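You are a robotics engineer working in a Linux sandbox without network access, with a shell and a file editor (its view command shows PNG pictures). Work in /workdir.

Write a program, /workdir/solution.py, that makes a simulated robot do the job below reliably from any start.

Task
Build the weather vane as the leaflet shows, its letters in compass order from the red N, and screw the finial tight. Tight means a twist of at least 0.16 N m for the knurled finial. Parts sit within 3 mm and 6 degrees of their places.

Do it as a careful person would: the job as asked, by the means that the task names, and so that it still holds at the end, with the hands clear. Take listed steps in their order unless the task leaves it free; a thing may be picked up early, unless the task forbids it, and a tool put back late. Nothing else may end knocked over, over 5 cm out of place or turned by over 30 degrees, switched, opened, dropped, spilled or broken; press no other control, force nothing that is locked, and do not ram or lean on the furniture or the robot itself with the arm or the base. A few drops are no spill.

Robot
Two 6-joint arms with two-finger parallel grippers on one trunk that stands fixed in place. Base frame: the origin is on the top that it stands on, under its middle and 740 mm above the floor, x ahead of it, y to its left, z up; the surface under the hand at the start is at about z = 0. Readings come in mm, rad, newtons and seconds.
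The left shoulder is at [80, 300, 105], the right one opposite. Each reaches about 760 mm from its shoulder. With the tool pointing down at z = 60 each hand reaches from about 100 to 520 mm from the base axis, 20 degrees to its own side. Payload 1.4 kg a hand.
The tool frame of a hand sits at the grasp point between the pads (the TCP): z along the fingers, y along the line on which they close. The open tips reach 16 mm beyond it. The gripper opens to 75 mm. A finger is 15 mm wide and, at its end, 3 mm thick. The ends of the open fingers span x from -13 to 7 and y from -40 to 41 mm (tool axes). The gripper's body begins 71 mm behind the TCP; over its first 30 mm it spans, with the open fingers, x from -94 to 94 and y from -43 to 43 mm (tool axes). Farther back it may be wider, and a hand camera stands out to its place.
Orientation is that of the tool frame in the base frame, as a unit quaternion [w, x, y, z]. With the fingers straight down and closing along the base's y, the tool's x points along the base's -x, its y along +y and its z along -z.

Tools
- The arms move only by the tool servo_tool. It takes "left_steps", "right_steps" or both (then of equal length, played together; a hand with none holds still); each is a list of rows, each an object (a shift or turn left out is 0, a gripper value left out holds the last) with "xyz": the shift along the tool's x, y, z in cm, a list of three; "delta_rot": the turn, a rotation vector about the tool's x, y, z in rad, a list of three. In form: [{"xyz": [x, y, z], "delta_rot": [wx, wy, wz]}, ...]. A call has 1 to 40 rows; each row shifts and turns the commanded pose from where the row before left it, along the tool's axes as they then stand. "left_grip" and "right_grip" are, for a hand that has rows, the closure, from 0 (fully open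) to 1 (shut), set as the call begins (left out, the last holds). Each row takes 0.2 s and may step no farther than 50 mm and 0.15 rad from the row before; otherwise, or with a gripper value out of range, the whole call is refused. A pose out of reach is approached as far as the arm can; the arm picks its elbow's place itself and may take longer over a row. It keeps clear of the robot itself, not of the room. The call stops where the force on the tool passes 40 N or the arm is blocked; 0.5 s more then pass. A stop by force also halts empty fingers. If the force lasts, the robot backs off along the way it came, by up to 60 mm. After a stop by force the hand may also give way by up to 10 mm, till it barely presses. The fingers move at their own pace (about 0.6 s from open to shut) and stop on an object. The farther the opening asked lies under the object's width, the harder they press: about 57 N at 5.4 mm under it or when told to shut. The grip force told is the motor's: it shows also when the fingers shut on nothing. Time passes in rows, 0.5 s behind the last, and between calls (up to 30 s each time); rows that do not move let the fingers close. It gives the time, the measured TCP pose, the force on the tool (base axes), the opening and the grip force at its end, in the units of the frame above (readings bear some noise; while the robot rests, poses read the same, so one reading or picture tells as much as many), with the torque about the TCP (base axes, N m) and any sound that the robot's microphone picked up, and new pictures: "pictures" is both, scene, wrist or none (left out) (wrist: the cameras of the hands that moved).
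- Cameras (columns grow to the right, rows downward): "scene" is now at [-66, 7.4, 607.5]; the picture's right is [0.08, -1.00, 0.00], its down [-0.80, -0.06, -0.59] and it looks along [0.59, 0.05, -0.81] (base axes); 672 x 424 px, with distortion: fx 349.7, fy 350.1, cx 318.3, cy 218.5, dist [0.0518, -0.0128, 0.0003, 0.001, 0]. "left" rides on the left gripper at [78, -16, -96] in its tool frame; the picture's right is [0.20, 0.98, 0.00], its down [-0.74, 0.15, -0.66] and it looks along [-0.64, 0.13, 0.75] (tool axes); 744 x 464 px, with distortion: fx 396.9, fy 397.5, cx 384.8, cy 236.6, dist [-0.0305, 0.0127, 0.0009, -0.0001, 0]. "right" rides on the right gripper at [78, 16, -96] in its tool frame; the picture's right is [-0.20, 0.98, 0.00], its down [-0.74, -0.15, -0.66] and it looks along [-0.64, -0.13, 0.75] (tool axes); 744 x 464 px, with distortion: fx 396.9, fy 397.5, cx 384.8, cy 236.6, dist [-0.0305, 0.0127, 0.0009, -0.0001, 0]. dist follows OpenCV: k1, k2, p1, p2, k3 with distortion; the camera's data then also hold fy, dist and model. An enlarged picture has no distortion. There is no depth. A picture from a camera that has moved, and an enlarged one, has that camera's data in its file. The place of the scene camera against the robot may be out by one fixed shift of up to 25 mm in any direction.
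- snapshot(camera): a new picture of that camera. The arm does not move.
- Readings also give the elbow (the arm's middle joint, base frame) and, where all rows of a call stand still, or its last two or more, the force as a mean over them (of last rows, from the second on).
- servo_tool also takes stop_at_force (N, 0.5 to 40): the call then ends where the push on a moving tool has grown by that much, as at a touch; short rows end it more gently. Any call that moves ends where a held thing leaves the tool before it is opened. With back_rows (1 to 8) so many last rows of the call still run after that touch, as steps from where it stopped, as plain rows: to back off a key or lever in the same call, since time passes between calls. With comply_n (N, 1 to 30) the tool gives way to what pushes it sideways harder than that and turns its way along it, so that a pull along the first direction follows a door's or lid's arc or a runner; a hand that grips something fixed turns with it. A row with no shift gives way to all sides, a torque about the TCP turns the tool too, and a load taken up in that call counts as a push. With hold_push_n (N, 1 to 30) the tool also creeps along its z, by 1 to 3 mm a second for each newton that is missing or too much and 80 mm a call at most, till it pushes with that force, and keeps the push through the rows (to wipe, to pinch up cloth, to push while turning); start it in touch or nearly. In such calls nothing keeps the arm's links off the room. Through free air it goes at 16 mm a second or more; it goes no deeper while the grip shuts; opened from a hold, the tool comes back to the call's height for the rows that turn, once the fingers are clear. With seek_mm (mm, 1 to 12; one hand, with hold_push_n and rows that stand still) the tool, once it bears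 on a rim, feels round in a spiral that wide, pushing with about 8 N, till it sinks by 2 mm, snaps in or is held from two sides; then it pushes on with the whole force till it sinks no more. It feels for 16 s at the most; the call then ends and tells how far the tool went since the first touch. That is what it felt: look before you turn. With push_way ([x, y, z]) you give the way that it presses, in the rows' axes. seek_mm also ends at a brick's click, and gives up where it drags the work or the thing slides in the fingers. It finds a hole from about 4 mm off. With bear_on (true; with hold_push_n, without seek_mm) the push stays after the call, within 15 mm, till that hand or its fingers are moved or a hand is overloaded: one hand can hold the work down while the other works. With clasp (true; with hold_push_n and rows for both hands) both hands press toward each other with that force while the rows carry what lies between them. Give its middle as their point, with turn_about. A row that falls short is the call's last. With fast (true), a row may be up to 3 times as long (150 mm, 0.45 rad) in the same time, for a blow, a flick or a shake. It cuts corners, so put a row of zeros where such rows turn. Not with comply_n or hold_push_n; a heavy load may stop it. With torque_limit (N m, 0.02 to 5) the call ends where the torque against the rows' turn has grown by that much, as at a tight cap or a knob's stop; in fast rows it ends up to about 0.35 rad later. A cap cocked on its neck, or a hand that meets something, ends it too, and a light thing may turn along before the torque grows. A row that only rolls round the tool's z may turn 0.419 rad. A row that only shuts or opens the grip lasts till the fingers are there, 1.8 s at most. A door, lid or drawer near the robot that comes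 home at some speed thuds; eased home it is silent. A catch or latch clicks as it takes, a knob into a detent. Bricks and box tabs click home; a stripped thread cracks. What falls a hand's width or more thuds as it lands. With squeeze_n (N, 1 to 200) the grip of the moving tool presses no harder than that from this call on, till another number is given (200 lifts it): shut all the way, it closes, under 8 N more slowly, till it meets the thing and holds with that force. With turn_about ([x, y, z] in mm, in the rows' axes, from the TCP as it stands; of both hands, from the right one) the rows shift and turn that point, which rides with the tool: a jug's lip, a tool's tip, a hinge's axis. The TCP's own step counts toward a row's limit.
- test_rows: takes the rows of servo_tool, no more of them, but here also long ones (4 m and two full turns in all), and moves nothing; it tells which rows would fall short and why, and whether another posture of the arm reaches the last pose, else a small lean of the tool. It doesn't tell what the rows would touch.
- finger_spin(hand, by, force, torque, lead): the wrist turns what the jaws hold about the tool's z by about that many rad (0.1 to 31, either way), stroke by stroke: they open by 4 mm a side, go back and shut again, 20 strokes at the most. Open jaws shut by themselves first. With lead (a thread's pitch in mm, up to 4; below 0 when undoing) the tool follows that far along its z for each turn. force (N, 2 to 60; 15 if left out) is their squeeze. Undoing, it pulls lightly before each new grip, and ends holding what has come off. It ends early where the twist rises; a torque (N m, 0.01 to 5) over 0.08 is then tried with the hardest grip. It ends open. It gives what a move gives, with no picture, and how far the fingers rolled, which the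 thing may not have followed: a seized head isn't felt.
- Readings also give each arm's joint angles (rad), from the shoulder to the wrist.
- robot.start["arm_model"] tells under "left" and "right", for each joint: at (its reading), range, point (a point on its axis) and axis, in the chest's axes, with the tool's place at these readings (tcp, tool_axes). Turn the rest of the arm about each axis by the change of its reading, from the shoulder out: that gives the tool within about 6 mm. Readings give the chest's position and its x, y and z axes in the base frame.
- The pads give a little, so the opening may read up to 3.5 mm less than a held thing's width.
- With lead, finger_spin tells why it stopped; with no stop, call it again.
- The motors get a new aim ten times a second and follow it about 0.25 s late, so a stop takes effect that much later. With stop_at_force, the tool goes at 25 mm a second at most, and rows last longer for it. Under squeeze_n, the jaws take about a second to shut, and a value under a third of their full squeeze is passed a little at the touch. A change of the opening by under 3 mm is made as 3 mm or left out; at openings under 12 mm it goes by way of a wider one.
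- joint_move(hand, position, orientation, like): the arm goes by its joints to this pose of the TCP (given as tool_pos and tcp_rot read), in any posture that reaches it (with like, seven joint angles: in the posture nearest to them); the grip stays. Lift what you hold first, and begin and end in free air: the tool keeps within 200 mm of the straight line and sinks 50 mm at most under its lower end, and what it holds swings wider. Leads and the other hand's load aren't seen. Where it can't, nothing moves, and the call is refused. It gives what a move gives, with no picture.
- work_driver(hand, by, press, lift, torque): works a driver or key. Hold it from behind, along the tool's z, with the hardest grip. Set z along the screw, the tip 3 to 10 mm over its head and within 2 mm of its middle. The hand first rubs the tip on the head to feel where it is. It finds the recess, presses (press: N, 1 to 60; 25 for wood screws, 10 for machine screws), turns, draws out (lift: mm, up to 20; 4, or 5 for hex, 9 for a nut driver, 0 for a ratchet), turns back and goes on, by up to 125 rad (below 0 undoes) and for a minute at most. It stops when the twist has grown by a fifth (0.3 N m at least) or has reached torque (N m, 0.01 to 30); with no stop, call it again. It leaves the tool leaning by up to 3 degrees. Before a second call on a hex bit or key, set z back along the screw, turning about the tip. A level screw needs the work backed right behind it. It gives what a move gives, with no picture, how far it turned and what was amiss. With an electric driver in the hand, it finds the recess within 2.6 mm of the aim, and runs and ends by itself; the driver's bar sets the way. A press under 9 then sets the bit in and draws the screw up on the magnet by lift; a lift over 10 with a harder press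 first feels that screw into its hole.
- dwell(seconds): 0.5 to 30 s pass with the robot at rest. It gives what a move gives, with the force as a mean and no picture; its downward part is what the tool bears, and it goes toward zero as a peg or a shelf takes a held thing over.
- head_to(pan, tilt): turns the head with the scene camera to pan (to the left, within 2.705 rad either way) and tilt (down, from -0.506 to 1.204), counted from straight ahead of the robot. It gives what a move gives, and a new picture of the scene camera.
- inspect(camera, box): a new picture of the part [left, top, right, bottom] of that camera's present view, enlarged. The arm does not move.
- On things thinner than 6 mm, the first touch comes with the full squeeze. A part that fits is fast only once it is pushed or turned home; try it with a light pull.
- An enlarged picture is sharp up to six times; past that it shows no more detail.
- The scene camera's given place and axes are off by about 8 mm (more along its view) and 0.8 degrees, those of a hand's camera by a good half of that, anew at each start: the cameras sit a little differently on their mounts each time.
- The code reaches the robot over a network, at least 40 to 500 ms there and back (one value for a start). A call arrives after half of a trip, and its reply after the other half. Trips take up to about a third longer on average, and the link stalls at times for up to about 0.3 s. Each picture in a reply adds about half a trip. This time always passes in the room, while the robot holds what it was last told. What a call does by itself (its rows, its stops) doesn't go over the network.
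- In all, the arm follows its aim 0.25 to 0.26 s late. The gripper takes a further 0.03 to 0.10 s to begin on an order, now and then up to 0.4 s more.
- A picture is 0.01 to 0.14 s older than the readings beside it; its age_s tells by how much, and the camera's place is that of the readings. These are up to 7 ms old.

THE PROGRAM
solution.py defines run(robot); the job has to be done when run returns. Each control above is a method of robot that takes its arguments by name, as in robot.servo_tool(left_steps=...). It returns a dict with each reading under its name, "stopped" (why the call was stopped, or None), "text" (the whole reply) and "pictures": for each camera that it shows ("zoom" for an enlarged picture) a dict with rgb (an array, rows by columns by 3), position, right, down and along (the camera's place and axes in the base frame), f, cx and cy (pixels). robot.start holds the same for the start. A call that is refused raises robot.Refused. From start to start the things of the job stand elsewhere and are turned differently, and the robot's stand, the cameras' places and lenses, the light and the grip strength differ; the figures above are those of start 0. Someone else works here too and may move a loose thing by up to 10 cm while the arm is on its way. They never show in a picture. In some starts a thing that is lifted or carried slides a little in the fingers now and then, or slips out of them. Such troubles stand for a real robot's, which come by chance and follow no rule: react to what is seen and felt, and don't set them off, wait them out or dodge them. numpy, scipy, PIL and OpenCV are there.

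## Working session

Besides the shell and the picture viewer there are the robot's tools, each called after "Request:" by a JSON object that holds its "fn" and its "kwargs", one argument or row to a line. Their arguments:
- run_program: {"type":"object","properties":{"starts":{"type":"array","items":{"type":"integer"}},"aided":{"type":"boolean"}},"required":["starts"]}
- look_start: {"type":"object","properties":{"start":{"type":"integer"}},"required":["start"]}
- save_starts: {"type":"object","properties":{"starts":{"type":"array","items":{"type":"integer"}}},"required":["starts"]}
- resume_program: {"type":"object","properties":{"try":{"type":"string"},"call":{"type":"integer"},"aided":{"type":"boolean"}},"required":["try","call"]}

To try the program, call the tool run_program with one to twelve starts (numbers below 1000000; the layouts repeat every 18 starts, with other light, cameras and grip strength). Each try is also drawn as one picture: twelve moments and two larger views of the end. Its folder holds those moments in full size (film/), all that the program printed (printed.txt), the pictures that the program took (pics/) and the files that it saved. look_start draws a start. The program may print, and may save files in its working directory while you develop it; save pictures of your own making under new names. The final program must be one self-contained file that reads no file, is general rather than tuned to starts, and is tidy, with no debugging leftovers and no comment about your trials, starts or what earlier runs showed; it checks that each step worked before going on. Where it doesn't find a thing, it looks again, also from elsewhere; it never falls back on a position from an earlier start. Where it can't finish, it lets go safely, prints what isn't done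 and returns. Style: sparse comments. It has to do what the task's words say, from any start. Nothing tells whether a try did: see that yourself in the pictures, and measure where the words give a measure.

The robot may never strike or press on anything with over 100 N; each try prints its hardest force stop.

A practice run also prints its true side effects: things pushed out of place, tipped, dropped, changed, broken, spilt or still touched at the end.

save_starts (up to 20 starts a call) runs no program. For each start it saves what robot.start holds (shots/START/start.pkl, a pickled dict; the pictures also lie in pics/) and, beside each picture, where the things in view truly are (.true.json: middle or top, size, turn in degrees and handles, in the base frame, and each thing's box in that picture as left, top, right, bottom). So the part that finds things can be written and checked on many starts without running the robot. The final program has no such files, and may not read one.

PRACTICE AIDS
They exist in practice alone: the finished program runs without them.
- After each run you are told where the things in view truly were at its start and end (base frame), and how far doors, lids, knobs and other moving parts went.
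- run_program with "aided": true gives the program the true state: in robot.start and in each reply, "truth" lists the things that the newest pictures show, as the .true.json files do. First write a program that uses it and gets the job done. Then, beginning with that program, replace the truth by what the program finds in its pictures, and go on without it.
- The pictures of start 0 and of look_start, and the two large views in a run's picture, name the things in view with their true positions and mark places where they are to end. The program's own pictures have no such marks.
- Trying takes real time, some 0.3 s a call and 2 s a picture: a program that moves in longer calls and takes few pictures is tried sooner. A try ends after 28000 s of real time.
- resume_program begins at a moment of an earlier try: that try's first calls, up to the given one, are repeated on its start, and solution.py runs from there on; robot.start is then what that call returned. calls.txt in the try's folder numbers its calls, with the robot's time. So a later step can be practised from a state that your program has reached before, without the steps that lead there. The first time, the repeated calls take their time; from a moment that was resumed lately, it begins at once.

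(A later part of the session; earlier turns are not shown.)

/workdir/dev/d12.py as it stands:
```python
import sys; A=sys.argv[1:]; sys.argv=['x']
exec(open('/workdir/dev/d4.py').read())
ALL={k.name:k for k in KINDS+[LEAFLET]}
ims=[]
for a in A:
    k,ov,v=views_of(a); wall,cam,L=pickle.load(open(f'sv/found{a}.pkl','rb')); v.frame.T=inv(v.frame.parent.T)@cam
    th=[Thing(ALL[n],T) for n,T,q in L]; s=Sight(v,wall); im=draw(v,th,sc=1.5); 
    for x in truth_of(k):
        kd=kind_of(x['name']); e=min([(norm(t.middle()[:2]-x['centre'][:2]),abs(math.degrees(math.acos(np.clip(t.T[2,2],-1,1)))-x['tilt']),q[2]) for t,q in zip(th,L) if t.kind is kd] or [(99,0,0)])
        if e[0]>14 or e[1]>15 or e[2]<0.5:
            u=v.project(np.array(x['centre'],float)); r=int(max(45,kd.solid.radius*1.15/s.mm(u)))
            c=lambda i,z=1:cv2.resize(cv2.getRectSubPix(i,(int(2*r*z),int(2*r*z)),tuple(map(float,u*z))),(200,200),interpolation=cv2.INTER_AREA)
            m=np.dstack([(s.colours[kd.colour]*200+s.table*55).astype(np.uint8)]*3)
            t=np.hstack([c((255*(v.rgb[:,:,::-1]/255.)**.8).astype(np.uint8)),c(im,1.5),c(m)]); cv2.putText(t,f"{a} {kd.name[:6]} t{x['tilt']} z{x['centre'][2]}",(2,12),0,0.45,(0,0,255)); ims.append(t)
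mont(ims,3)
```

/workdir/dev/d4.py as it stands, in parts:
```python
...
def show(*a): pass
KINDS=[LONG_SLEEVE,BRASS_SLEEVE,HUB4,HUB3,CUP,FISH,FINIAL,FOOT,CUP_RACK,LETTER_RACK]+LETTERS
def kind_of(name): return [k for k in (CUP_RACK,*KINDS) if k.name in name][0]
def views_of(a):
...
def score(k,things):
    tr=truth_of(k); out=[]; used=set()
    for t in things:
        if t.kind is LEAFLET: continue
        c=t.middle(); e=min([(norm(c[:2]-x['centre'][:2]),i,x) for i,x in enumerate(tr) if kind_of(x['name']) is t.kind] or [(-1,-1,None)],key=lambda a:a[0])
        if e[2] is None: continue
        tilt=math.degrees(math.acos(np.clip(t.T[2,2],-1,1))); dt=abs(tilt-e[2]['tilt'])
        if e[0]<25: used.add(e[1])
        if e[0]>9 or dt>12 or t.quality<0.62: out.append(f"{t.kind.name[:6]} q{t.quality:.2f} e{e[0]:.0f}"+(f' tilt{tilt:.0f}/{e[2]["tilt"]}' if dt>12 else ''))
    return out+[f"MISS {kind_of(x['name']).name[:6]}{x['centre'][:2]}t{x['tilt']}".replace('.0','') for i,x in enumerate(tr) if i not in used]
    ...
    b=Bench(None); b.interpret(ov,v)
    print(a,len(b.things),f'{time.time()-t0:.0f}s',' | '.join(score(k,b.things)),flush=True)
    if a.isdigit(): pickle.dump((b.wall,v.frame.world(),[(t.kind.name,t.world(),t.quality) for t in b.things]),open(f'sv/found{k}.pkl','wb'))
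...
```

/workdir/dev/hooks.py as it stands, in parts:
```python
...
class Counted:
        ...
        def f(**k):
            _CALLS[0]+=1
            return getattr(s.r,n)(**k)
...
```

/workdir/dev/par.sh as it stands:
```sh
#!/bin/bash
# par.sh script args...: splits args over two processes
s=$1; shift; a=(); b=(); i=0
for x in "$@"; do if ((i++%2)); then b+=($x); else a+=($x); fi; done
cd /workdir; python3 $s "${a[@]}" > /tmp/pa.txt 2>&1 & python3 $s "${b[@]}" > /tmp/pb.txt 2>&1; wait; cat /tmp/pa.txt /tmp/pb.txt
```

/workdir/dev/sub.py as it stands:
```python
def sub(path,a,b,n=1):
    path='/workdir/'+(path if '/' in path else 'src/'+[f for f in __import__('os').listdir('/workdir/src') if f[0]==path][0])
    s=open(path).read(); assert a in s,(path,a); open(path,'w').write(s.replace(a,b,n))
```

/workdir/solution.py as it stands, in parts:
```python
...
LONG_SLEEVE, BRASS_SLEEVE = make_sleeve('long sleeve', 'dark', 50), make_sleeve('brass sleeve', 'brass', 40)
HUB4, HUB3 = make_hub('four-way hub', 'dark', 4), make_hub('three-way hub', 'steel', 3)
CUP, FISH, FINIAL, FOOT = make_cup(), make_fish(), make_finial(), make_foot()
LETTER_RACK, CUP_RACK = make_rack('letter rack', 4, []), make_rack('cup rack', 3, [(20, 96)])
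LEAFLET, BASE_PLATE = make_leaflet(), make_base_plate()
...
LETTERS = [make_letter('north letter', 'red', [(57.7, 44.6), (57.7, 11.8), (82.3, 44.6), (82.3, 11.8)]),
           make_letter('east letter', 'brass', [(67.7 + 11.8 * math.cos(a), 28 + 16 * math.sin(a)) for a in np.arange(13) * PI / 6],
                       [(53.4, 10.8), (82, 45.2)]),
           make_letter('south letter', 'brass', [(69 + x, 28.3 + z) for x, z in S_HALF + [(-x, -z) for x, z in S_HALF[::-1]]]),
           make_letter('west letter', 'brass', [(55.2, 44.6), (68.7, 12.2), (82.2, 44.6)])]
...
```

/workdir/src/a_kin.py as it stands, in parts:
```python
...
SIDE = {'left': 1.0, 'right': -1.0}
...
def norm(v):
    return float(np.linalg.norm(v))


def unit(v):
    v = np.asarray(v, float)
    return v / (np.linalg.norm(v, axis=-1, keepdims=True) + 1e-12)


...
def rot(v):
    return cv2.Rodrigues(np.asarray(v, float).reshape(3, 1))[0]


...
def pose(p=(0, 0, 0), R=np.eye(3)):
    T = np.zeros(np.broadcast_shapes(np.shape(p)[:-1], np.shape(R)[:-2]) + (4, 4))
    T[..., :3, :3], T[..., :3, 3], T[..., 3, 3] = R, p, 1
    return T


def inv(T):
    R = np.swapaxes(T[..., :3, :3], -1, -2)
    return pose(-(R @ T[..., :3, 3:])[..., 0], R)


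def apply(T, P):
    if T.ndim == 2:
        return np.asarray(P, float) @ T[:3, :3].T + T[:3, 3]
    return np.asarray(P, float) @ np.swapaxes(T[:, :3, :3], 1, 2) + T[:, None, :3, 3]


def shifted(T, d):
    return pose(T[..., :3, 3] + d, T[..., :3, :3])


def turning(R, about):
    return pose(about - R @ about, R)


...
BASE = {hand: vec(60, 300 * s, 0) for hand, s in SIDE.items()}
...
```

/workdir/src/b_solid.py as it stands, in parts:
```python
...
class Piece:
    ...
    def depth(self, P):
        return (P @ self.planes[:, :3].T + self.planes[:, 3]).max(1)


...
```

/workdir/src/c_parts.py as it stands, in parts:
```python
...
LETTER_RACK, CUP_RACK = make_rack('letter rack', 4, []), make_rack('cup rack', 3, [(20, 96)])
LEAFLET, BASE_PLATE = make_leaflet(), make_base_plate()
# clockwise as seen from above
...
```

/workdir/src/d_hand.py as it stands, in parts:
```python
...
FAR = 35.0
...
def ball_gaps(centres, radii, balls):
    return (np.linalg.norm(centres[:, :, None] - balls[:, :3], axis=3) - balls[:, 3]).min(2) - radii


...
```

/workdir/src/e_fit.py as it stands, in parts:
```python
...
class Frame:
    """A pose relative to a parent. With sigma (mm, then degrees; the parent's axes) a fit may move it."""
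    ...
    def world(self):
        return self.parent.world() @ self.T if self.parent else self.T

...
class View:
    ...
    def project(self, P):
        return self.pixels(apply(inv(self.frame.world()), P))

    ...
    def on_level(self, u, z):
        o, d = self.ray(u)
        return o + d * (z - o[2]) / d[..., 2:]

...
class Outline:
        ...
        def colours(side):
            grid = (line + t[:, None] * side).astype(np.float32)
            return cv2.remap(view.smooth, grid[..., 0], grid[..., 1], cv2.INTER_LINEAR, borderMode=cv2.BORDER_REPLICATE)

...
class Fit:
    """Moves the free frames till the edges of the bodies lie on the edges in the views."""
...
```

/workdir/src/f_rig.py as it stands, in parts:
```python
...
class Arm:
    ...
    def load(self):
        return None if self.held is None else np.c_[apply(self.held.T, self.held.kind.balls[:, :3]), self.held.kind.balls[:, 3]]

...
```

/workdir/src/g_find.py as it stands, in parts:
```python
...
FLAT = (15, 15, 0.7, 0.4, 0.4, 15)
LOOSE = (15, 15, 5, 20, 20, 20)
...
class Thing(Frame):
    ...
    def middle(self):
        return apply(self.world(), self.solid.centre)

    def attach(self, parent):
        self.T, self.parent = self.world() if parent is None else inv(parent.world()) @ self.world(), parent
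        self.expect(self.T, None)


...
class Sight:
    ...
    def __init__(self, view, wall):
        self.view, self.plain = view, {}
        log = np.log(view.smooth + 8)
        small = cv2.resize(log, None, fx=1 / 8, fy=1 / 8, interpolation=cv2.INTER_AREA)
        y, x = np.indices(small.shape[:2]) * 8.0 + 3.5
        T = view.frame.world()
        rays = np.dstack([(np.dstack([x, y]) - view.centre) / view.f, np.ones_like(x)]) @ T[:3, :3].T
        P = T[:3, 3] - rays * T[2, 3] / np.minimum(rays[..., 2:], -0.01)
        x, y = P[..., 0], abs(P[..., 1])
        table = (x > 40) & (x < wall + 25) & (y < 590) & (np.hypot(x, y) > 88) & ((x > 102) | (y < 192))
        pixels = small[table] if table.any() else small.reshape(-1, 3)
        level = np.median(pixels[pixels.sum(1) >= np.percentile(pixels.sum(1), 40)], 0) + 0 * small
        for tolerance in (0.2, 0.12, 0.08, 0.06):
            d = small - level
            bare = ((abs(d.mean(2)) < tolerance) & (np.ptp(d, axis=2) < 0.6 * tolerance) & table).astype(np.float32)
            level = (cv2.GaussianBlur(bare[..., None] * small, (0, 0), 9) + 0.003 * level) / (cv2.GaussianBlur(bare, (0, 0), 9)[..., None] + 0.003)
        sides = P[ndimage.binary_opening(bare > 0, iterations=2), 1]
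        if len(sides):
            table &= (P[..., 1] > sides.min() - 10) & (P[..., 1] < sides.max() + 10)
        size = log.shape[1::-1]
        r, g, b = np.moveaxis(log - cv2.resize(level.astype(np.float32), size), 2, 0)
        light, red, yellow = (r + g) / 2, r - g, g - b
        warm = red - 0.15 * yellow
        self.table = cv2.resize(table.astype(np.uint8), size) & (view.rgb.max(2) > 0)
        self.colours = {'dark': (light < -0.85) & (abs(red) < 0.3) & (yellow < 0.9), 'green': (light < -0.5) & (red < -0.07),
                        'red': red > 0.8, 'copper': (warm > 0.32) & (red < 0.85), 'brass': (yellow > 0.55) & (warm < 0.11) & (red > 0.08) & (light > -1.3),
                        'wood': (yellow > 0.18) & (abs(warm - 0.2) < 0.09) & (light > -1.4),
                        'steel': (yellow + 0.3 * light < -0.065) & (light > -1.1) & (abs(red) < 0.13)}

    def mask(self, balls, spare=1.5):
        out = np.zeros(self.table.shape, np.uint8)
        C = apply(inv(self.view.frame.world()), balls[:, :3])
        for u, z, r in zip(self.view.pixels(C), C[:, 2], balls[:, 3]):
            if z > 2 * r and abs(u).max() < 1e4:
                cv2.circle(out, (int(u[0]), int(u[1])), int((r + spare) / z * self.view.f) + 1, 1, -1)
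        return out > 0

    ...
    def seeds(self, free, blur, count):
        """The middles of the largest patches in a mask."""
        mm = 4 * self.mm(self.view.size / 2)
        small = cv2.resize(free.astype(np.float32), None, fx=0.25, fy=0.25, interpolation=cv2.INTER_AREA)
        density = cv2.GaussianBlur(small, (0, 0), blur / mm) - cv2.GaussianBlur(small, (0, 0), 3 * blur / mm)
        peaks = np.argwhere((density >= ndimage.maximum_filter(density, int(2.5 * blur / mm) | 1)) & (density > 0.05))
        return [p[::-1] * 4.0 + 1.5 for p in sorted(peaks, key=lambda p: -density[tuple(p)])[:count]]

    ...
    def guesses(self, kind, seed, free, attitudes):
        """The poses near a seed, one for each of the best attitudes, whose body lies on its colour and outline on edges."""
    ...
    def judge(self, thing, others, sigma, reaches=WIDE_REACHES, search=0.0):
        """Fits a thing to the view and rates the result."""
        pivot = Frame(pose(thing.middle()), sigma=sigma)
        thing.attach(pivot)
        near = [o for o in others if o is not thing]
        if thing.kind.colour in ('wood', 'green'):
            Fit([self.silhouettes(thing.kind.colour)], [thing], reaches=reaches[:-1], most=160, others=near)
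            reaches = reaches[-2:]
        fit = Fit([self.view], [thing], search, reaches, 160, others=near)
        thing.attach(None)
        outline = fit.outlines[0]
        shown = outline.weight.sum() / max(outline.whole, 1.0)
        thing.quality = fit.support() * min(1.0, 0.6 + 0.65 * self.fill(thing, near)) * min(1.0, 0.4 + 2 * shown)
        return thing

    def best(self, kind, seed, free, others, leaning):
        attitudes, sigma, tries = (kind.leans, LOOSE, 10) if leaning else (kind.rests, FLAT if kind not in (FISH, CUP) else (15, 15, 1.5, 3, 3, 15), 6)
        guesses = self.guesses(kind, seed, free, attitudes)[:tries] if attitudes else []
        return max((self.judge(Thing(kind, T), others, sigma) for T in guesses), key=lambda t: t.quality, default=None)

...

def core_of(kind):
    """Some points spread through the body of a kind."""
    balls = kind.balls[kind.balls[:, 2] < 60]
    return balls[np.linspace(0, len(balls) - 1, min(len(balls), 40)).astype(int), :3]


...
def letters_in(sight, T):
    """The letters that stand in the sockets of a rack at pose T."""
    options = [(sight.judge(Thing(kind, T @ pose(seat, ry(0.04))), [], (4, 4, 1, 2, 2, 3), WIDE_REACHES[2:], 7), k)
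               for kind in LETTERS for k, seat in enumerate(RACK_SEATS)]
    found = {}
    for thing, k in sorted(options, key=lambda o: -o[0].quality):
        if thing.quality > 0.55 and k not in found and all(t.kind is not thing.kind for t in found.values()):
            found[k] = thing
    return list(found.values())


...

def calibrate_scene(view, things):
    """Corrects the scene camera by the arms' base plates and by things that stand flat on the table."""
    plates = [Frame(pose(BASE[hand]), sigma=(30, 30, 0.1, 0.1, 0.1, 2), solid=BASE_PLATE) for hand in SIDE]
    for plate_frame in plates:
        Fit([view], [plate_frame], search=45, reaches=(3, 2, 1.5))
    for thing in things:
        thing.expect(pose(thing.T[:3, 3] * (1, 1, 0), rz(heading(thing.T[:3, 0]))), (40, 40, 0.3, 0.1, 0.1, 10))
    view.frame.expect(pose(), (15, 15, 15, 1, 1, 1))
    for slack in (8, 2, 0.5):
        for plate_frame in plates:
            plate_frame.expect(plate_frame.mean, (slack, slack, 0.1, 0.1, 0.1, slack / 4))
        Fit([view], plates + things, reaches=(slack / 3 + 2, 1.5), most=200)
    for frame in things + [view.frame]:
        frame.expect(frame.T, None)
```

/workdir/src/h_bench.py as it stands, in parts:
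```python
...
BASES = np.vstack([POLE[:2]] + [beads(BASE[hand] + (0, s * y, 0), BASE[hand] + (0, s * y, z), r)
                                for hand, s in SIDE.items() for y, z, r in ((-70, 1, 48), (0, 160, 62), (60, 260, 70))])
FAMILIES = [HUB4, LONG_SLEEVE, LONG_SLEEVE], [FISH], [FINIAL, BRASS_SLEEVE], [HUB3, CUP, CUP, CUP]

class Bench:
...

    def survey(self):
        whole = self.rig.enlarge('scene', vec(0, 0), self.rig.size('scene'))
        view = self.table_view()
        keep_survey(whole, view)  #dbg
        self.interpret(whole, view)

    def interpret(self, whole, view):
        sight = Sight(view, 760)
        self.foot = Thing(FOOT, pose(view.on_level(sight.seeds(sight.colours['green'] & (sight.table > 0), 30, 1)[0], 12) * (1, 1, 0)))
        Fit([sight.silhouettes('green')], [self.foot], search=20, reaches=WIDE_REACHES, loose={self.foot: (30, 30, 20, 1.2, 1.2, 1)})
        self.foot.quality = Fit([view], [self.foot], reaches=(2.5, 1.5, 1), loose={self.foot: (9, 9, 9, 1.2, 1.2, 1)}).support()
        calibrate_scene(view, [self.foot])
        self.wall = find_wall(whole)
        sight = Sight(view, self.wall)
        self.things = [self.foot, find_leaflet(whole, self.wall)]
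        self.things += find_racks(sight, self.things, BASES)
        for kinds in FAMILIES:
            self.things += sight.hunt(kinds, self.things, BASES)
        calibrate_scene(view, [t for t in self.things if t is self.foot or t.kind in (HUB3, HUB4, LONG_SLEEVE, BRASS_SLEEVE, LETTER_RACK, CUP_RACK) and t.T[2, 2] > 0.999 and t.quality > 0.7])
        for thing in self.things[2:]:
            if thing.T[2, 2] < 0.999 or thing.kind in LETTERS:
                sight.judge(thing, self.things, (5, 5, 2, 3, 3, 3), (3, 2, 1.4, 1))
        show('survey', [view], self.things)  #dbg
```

View /tmp/m.png

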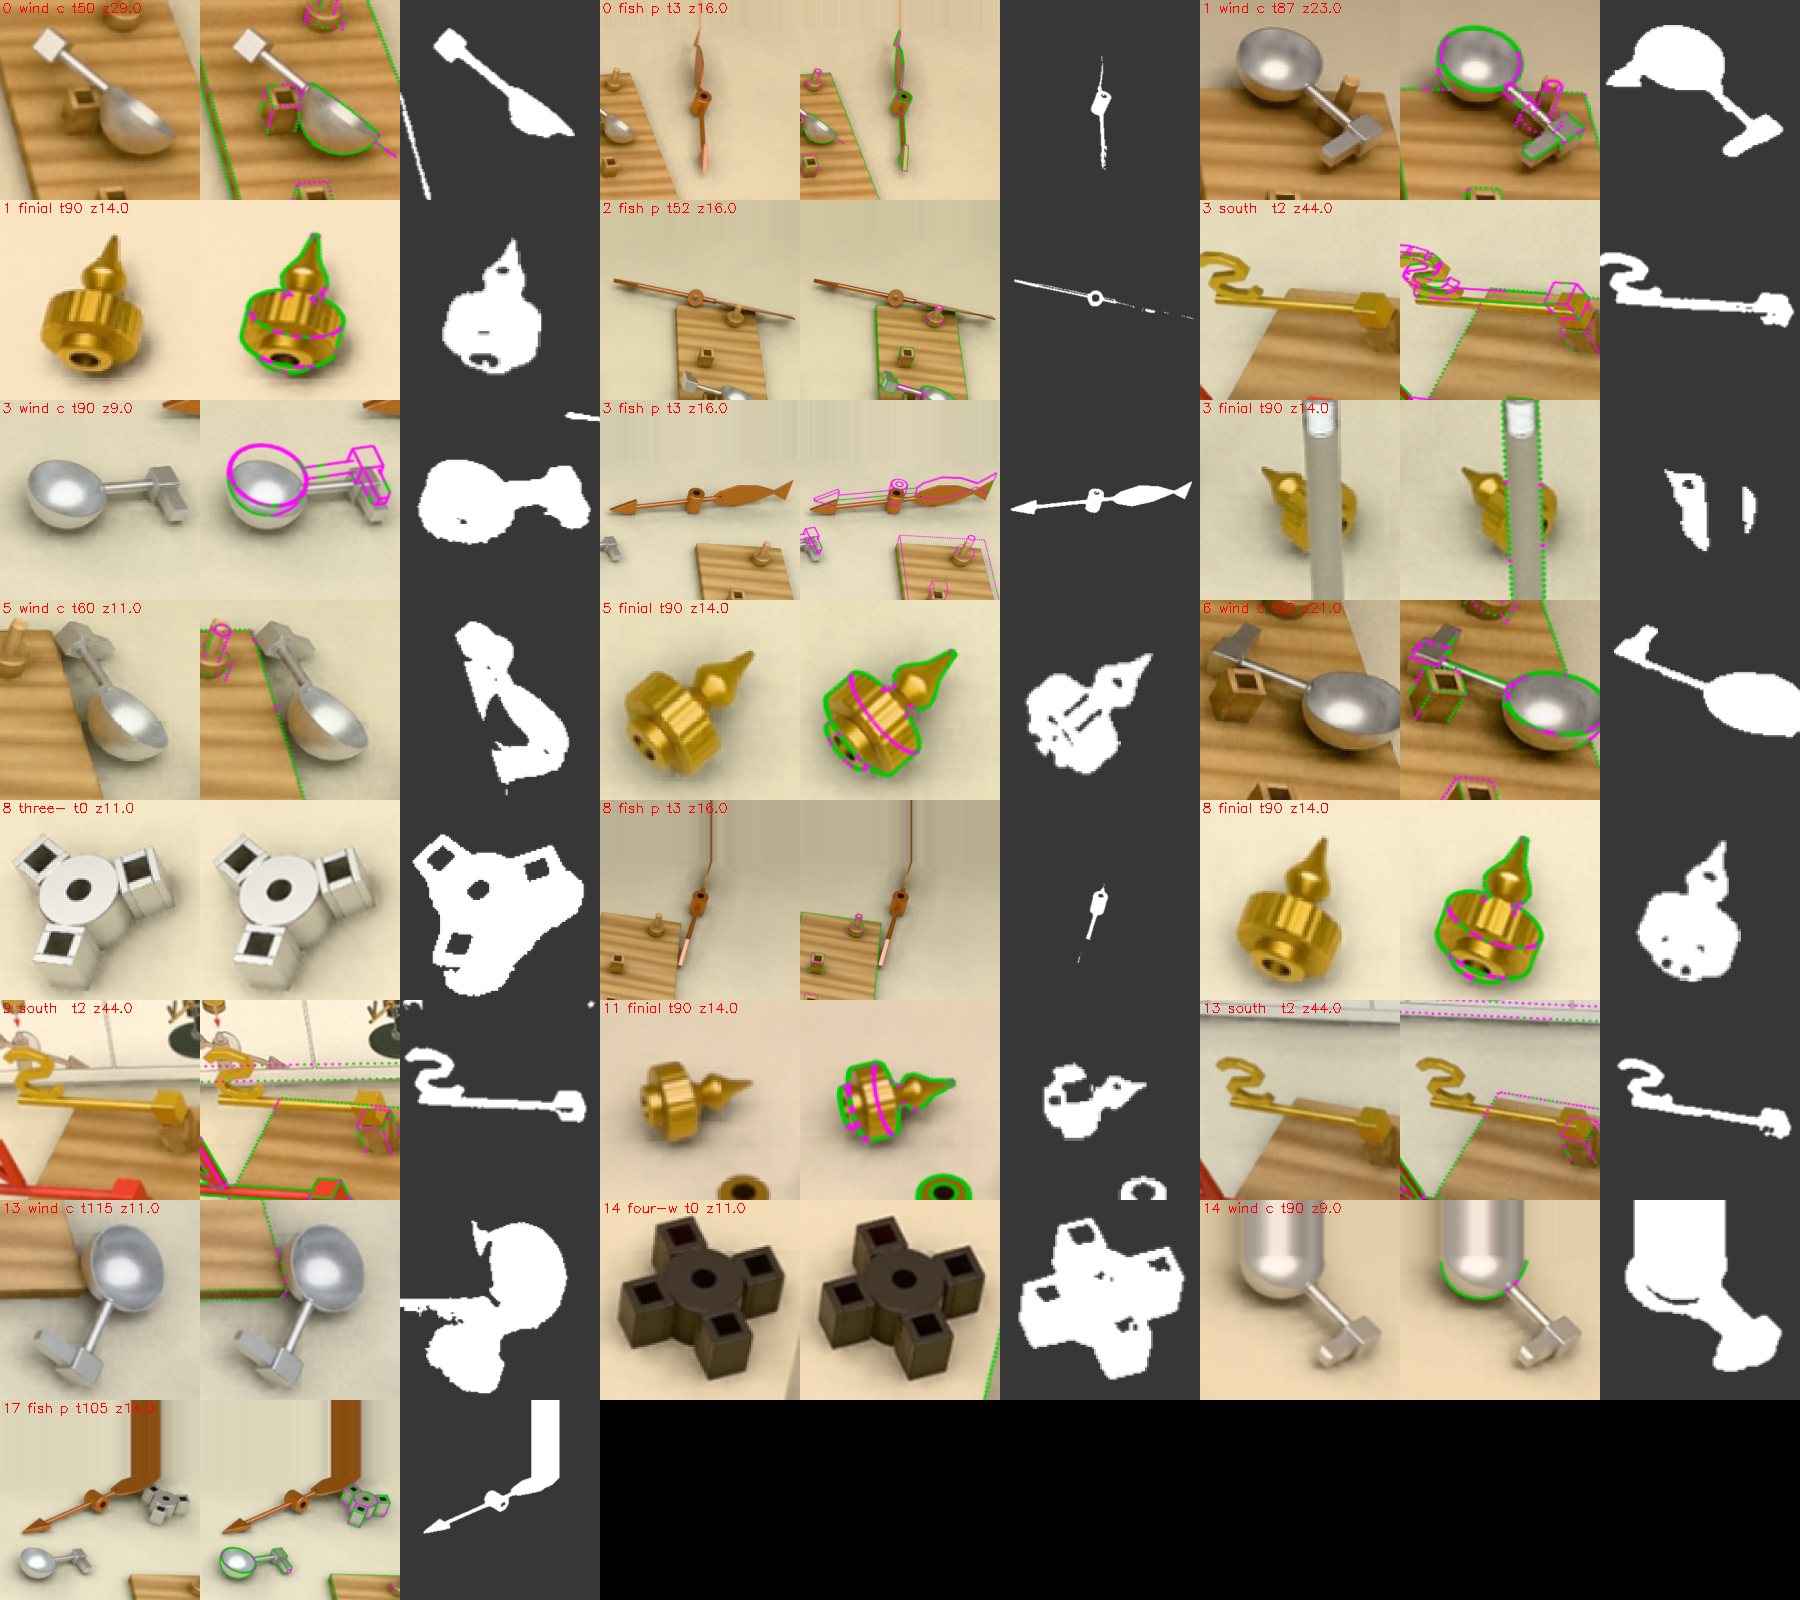

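```bash
cd /workdir && cat > /tmp/ed.py <<'EOF'
exec(open('/workdir/dev/sub.py').read())
s=open('/workdir/src/g_find.py').read()
a=s.index("    def best(self, kind, seed"); b=s.index("def core_of")
s=s[:a]+'''    def rate(self, thing, free, others):
        """A thing's quality, less for colour that it leaves unexplained and for leaning on nothing."""
        u, mm = self.view.project(thing.middle()), self.mm(self.view.project(thing.middle()))
        r = (thing.solid.radius + 40) / mm
        low, high = np.clip(u - r, 0, self.view.size - 2).astype(int), np.clip(u + r, 2, self.view.size).astype(int)
        paint = free[low[1]:high[1], low[0]:high[0]]
        shape = np.ones(paint.shape, np.uint8)
        for piece in thing.solid.pieces:
            cv2.fillConvexPoly(shape, cv2.convexHull((self.view.project(apply(thing.world(), piece.points)) - low).round().astype(np.int32)), 0)
        away = cv2.distanceTransform(shape, cv2.DIST_L2, 3) * mm
        spill = 6 if thing.kind.colour == 'steel' else 3
        rating = thing.quality * (0.55 + 0.45 * paint[away < spill].sum() / (paint[away < 26].sum() + 1))
        if min(norm(thing.T[2, :3] - R[2]) for R in thing.kind.rests if thing.kind.period) > 0.3 and not (
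                thing.kind in ROUND and min(abs(thing.T[2, 2] - R[2, 2]) for R in thing.kind.rests) < 0.15):
            balls = thing.balls()
            gap = min([ball_gaps(balls[None, :, :3], balls[:, 3], o.balls()).min() for o in others] + [FAR])
            rating -= 0.02 if gap < 8 else 0.15
        return rating if paint[away < 2].sum() > 0.2 * (away < 0.5).sum() else 0.0

    def best(self, kind, seed, free, others, leaning):
        """The rating and pose of the likeliest thing of a kind near a seed."""
        attitudes, sigma = (kind.leans, LOOSE) if leaning else (kind.rests, FLAT if kind not in (FISH, CUP) else (15, 15, 1.5, 3, 3, 15))
        things = [self.judge(Thing(kind, T), others, sigma) for T in self.guesses(kind, seed, free, attitudes)[:12 if leaning else 6]]
        found = sorted([(self.rate(t, free, others), t) for t in things], key=lambda f: -f[0])
        rng = np.random.default_rng(0)
        for k in range(16 if leaning and found and found[0][0] > 0.3 else 0):
            start = found[k % 2 % len(found)][1]
            thing = self.judge(Thing(kind, turning(rot(rng.normal(0, 0.2, 3)), start.middle()) @ start.T), others, sigma)
            found = sorted(found + [(self.rate(thing, free, others), thing)], key=lambda f: -f[0])
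        return found[0] if found else (0.0, None)

    def hunt(self, kinds, known, hidden, leaning, least):
        """Looks for things of one colour among the patches that no known thing explains; best matches first."""
        kinds, found = list(kinds), []
        while kinds:
            colour = kinds[0].colour
            free = self.colours[colour] & (self.table > 0) & ~self.mask(np.vstack([hidden] + [t.balls() for t in known + found if t.kind.colour != 'wood']))
            options = []
            for seed in self.seeds(free, 8.0, 2 * len(kinds) + 1):
                near = [t for t in known + found if norm(self.view.project(t.middle()) - seed) * self.mm(seed) < t.solid.radius + 140]
                for key in [(kind, way, *(seed // 8), len(near)) for kind in dict.fromkeys(kinds) for way in {False, leaning}]:
                    if key not in self.tried:
                        self.tried[key] = self.best(key[0], seed, free, near, key[1])[1]
                    if self.tried[key]:
                        options.append((self.rate(self.tried[key], free, near), self.tried[key]))
            rating, thing = max(options, key=lambda o: o[0], default=(0, None))
            if rating < least:
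                break
            thing.quality = rating
            found.append(thing)
            kinds.remove(thing.kind)
        return found


'''+s[b:]
s=s.replace("self.view, self.plain = view, {}","self.view, self.plain, self.tried = view, {}, {}")
s=s.replace("""        if min(norm(thing.T[2, :3] - R[2]) for R in thing.kind.rests if thing.kind.period) > 0.3 and not (
                thing.kind in ROUND and min(abs(thing.T[2, 2] - R[2, 2]) for R in thing.kind.rests) < 0.15):
""","        if thing.leans():\n")
s=s.replace("""    def attach(self, parent):""","""    def leans(self):
        up = self.world()[2, :3]
        if self.kind in ROUND:
            return min(abs(math.acos(up[2] * 0.99999) - math.acos(R[2, 2] * 0.99999)) for R in self.kind.rests) > 0.2
        return min(norm(up - R[2]) for R in self.kind.rests) > 0.3

    def attach(self, parent):""")
s=s.replace("if thing.quality > 0.55 and k not","if thing.quality > 0.42 and k not")
s=s.replace('''    plates = [Frame(pose(BASE[hand]), sigma=(30, 30, 0.1, 0.1, 0.1, 2), solid=BASE_PLATE) for hand in SIDE]
    for plate_frame in plates:
        Fit([view], [plate_frame], search=45, reaches=(3, 2, 1.5))
''','''    plates = [Frame(pose(BASE[hand]), sigma=(30, 30, 0.1, 0.1, 0.1, 2), solid=BASE_PLATE) for hand in SIDE]
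    for plate_frame in plates:
        Fit([view], [plate_frame], search, (3, 2, 1.5))
''').replace("def calibrate_scene(view, things):","def calibrate_scene(view, things, search):")
open('/workdir/src/g_find.py','w').write(s)
sub('c',"LEAFLET, BASE_PLATE =","ROUND = LONG_SLEEVE, BRASS_SLEEVE, FINIAL\nLEAFLET, BASE_PLATE =")
sub('h',"calibrate_scene(view, [self.foot])","calibrate_scene(view, [self.foot], 45)")
sub('h',"t.quality > 0.7])","t.quality > 0.6], 4)")
sub('h','''        for kinds in FAMILIES:
            self.things += sight.hunt(kinds, self.things, BASES)
''','''        self.hunt(sight, BASES)
''')
sub('h','''    def survey(self):''','''    def missing(self, kinds):
        kinds = list(kinds)
        for thing in self.things:
            if thing.kind in kinds:
                kinds.remove(thing.kind)
        return kinds

    def hunt(self, sight, hidden):
        racks = [t.balls() for t in self.things if t.kind.colour == 'wood' or t.kind in LETTERS]
        sight.colours['copper'] |= sight.colours['wood'] & ~sight.mask(np.vstack([hidden] + racks), 4)
        for leaning, least in ((False, 0.66), (True, 0.45)):
            for kinds in FAMILIES:
                self.things += sight.hunt(self.missing(kinds), self.things, hidden, leaning, least)

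    def survey(self):''')
s=open('dev/d4.py').read()
s=s.replace("t.quality<0.62","t.quality<0.52").replace("print(a,len(b.things),f'{time.time()-t0:.0f}s',","print(a,len(b.things),f'{time.time()-t0:.0f}s',(f'cam{norm((v.frame.world()-TC[k])[:3,3]):.0f}' if a.isdigit() else ''),").replace("def kind_of","TC=pickle.load(open('/workdir/sv/truecam.pkl','rb'))\ndef kind_of")
open('dev/d4.py','w').write(s)
EOF
python3 /tmp/ed.py; (time dev/par.sh dev/d4.py $(seq 0 17)) 2>&1 | cut -c1-400
```

```text
0 18 15s cam2 wind c q0.80 e30 tilt85/50 | wind c q0.68 e17 | MISS wind c[476, -160]t50
2 18 14s cam2 fish p q0.84 e4 tilt129/52
4 18 9s cam4 
6 17 11s cam3 wind c q0.66 e16 | MISS long s[545, -100]t0
8 18 11s cam4 finial q0.76 e2 tilt41/90
10 18 13s cam3 
12 18 14s cam2 wind c q0.73 e12
14 18 16s cam2 wind c q0.88 e30 | MISS wind c[610, -298]t90
16 18 15s cam2 wind c q0.61 e11
1 18 9s cam4 wind c q0.73 e16
3 17 11s cam5 south  q0.39 e6 | fish p q0.18 e11 | wind c q0.32 e13 | MISS finial[544, 55]t90
5 18 15s cam4 wind c q0.72 e19
7 18 11s cam3 wind c q0.60 e10
9 18 18s cam3 fish p q0.86 e10
11 18 9s cam3 
13 18 17s cam9 wind c q0.73 e9 | wind c q0.70 e10
15 18 19s cam4 wind c q0.54 e230 | MISS wind c[436, -306]t62
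/workdir/src/g_find.py:179: RuntimeWarning: overflow encountered in multiply
  away = cv2.distanceTransform(shape, cv2.DIST_L2, 3) * mm
17 18 19s cam3 fish p q0.51 e11 tilt1/105 | three- q0.56 e9

real	2m9.227s
user	4m3.296s
sys	0m3.485s
```

```bash
cd /workdir && cat > /tmp/ed.py <<'EOF'
exec(open('/workdir/dev/sub.py').read())
sub('g',"away = cv2.distanceTransform(shape, cv2.DIST_L2, 3) * mm","away = np.minimum(cv2.distanceTransform(shape, cv2.DIST_L2, 3), 1e3) * mm")
sub('g','''def core_of(kind):''','''def settle(thing, eye, others):
    """Slides a thing along the line of sight till it lies on the table or on other things."""
    away = unit(thing.middle() - eye)
    P = apply(thing.T, thing.solid.P[::5])
    P, slide = P, -P[:, 2].min() / away[2]
    near = [(inv(o.world()), piece) for o in others if o is not thing and o.kind.colour in ('wood', 'green') for piece in o.solid.pieces]
    for back in np.arange(0, 50, 1.5):
        if all(piece.depth(apply(T, P + (slide - back) * away)).min() > -1.5 for T, piece in near):
            thing.T = shifted(thing.T, (slide - back) * away)
            return


def core_of(kind):''')
sub('g',"    P = apply(thing.T, thing.solid.P[::5])\n    P, slide = P, -P[:, 2].min() / away[2]","    P = apply(thing.T, thing.solid.P[::5])\n    slide = -P[:, 2].min() / away[2]")
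s=open('src/h_bench.py').read()
a=s.index("        calibrate_scene(view, [t for t"); b=s.index("        show('survey'")
s=s[:a]+'''        flat = [t for t in self.things if t is self.foot or t.kind in STANDING_KINDS and t.T[2, 2] > 0.999 and t.quality > 0.55]
        pixels = {t: view.project(t.middle()) for t in self.things if t not in flat}
        calibrate_scene(view, flat, 4)
        for thing, u in pixels.items():
            thing.T = shifted(thing.T, view.on_level(u, thing.middle()[2]) - thing.middle())
            if thing.kind not in LETTERS + [LEAFLET]:
                settle(thing, view.frame.world()[:3, 3], self.things)
'''+s[b:]
s=s.replace("FAMILIES =","STANDING_KINDS = HUB3, HUB4, LONG_SLEEVE, BRASS_SLEEVE, LETTER_RACK, CUP_RACK\nFAMILIES =")
open('src/h_bench.py','w').write(s)
EOF
python3 /tmp/ed.py; (time dev/par.sh dev/d4.py $(seq 0 17)) 2>&1 | cut -c1-400; python3 dev/d12.py $(seq 0 17)
```

```text
0 18 16s cam2 wind c q0.79 e40 tilt85/50 | MISS wind c[476, -160]t50
2 18 13s cam2 fish p q0.83 e5 tilt129/52
4 18 8s cam4 
6 17 10s cam3 MISS long s[545, -100]t0
8 18 10s cam4 finial q0.63 e4 tilt41/90
10 18 13s cam3 
12 18 16s cam2 
14 18 19s cam2 wind c q0.60 e30 | MISS wind c[610, -298]t90
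16 18 17s cam2 
1 18 8s cam4 
3 17 10s cam5 MISS finial[544, 55]t90
5 18 14s cam4 
7 18 11s cam3 
9 18 17s cam3 south  q0.52 e6
11 18 10s cam3 
13 18 19s cam2 south  q0.50 e6
15 18 24s cam4 wind c q0.55 e230 | MISS wind c[436, -306]t62
17 18 22s cam3 fish p q0.51 e6 tilt1/105 | three- q0.56 e10

real	2m16.360s
user	4m12.808s
sys	0m3.822s
```

View /tmp/m.png

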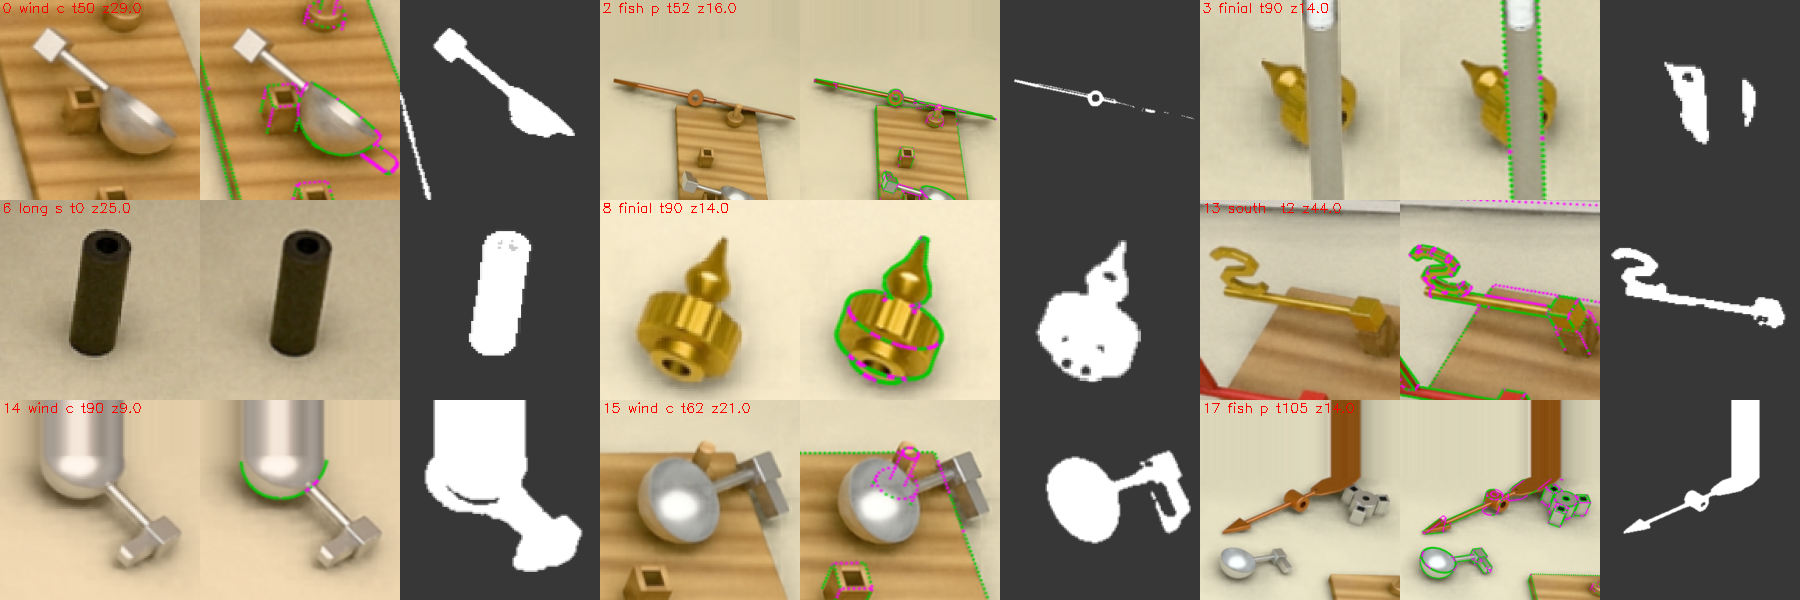

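```bash
cd /workdir && cat > /tmp/ed.py <<'EOF'
exec(open('/workdir/dev/sub.py').read())
sub('g','''        pivot = Frame(pose(thing.middle()), sigma=sigma)
''','''        if thing.kind.colour != 'wood':
            settle(thing, self.view.frame.world()[:3, 3], others)
        pivot = Frame(pose(thing.middle()), sigma=sigma)
''')
sub('g','''    slide = -P[:, 2].min() / away[2]
    near = [(inv(o.world()), piece) for o in others if o is not thing and o.kind.colour in ('wood', 'green') for piece in o.solid.pieces]
    for back in np.arange(0, 50, 1.5):
''','''    slide = -P[:, 2].min() / away[2]
    near = [(inv(o.world()), piece) for o in others if o.kind.colour in ('wood', 'green') for piece in o.solid.pieces
            if norm(apply(o.world(), piece.centre) - thing.middle()) < piece.radius + thing.solid.radius]
    for back in np.arange(0, 50, 2.0):
''')
sub('g',"        if thing.kind.colour != 'wood':\n            settle","        if thing.kind.colour != 'wood' and others:\n            settle")
sub('g',"self.seeds(free, 8.0, 2 * len(kinds) + 1)","self.seeds(free, 8.0, 2 * len(kinds) + 3)")
sub('h','''            if thing.kind not in LETTERS + [LEAFLET]:
                settle(thing, view.frame.world()[:3, 3], self.things)
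''','')
sub('h',"sight.judge(thing, self.things, (5, 5, 2, 3, 3, 3), (3, 2, 1.4, 1))","") if False else None
EOF
python3 /tmp/ed.py; sed -n 40,70p src/h_bench.py;  (time dev/par.sh dev/d4.py $(seq 0 17)) 2>&1 | cut -c1-400
```

```text
        for leaning, least in ((False, 0.66), (True, 0.45)):
            for kinds in FAMILIES:
                self.things += sight.hunt(self.missing(kinds), self.things, hidden, leaning, least)

    def survey(self):
        whole = self.rig.enlarge('scene', vec(0, 0), self.rig.size('scene'))
        view = self.table_view()
        keep_survey(whole, view)  #dbg
        self.interpret(whole, view)

    def interpret(self, whole, view):
        sight = Sight(view, 760)
        self.foot = Thing(FOOT, pose(view.on_level(sight.seeds(sight.colours['green'] & (sight.table > 0), 30, 1)[0], 12) * (1, 1, 0)))
        Fit([sight.silhouettes('green')], [self.foot], search=20, reaches=WIDE_REACHES, loose={self.foot: (30, 30, 20, 1.2, 1.2, 1)})
        self.foot.quality = Fit([view], [self.foot], reaches=(2.5, 1.5, 1), loose={self.foot: (9, 9, 9, 1.2, 1.2, 1)}).support()
        calibrate_scene(view, [self.foot], 45)
        self.wall = find_wall(whole)
        sight = Sight(view, self.wall)
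        self.things = [self.foot, find_leaflet(whole, self.wall)]
        self.things += find_racks(sight, self.things, BASES)
        self.hunt(sight, BASES)
        flat = [t for t in self.things if t is self.foot or t.kind in STANDING_KINDS and t.T[2, 2] > 0.999 and t.quality > 0.55]
        pixels = {t: view.project(t.middle()) for t in self.things if t not in flat}
        calibrate_scene(view, flat, 4)
        for thing, u in pixels.items():
            thing.T = shifted(thing.T, view.on_level(u, thing.middle()[2]) - thing.middle())
        show('survey', [view], self.things)  #dbg
0 18 21s cam2 
2 18 18s cam2 
4 18 12s cam4 
6 18 17s cam3 
8 18 14s cam4 finial q0.64 e3 tilt41/90
10 18 18s cam3 
12 18 18s cam2 wind c q0.72 e198 | MISS wind c[492, -191]t81
14 18 20s cam2 wind c q0.59 e30 | MISS wind c[610, -298]t90
16 18 18s cam2 wind c q0.60 e10
1 18 11s cam4 
3 17 14s cam5 MISS finial[544, 55]t90
5 18 21s cam4 
7 18 15s cam3 wind c q0.45 e29 tilt43/90 | MISS wind c[398, -421]t90
9 18 25s cam3 south  q0.52 e6 | fish p q0.85 e11
11 18 12s cam3 
13 18 21s cam2 south  q0.50 e6
15 18 28s cam4 
17 18 24s cam3 fish p q0.48 e10 tilt1/105 | three- q0.56 e10

real	2m52.974s
user	5m27.485s
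sys	0m3.773s
```

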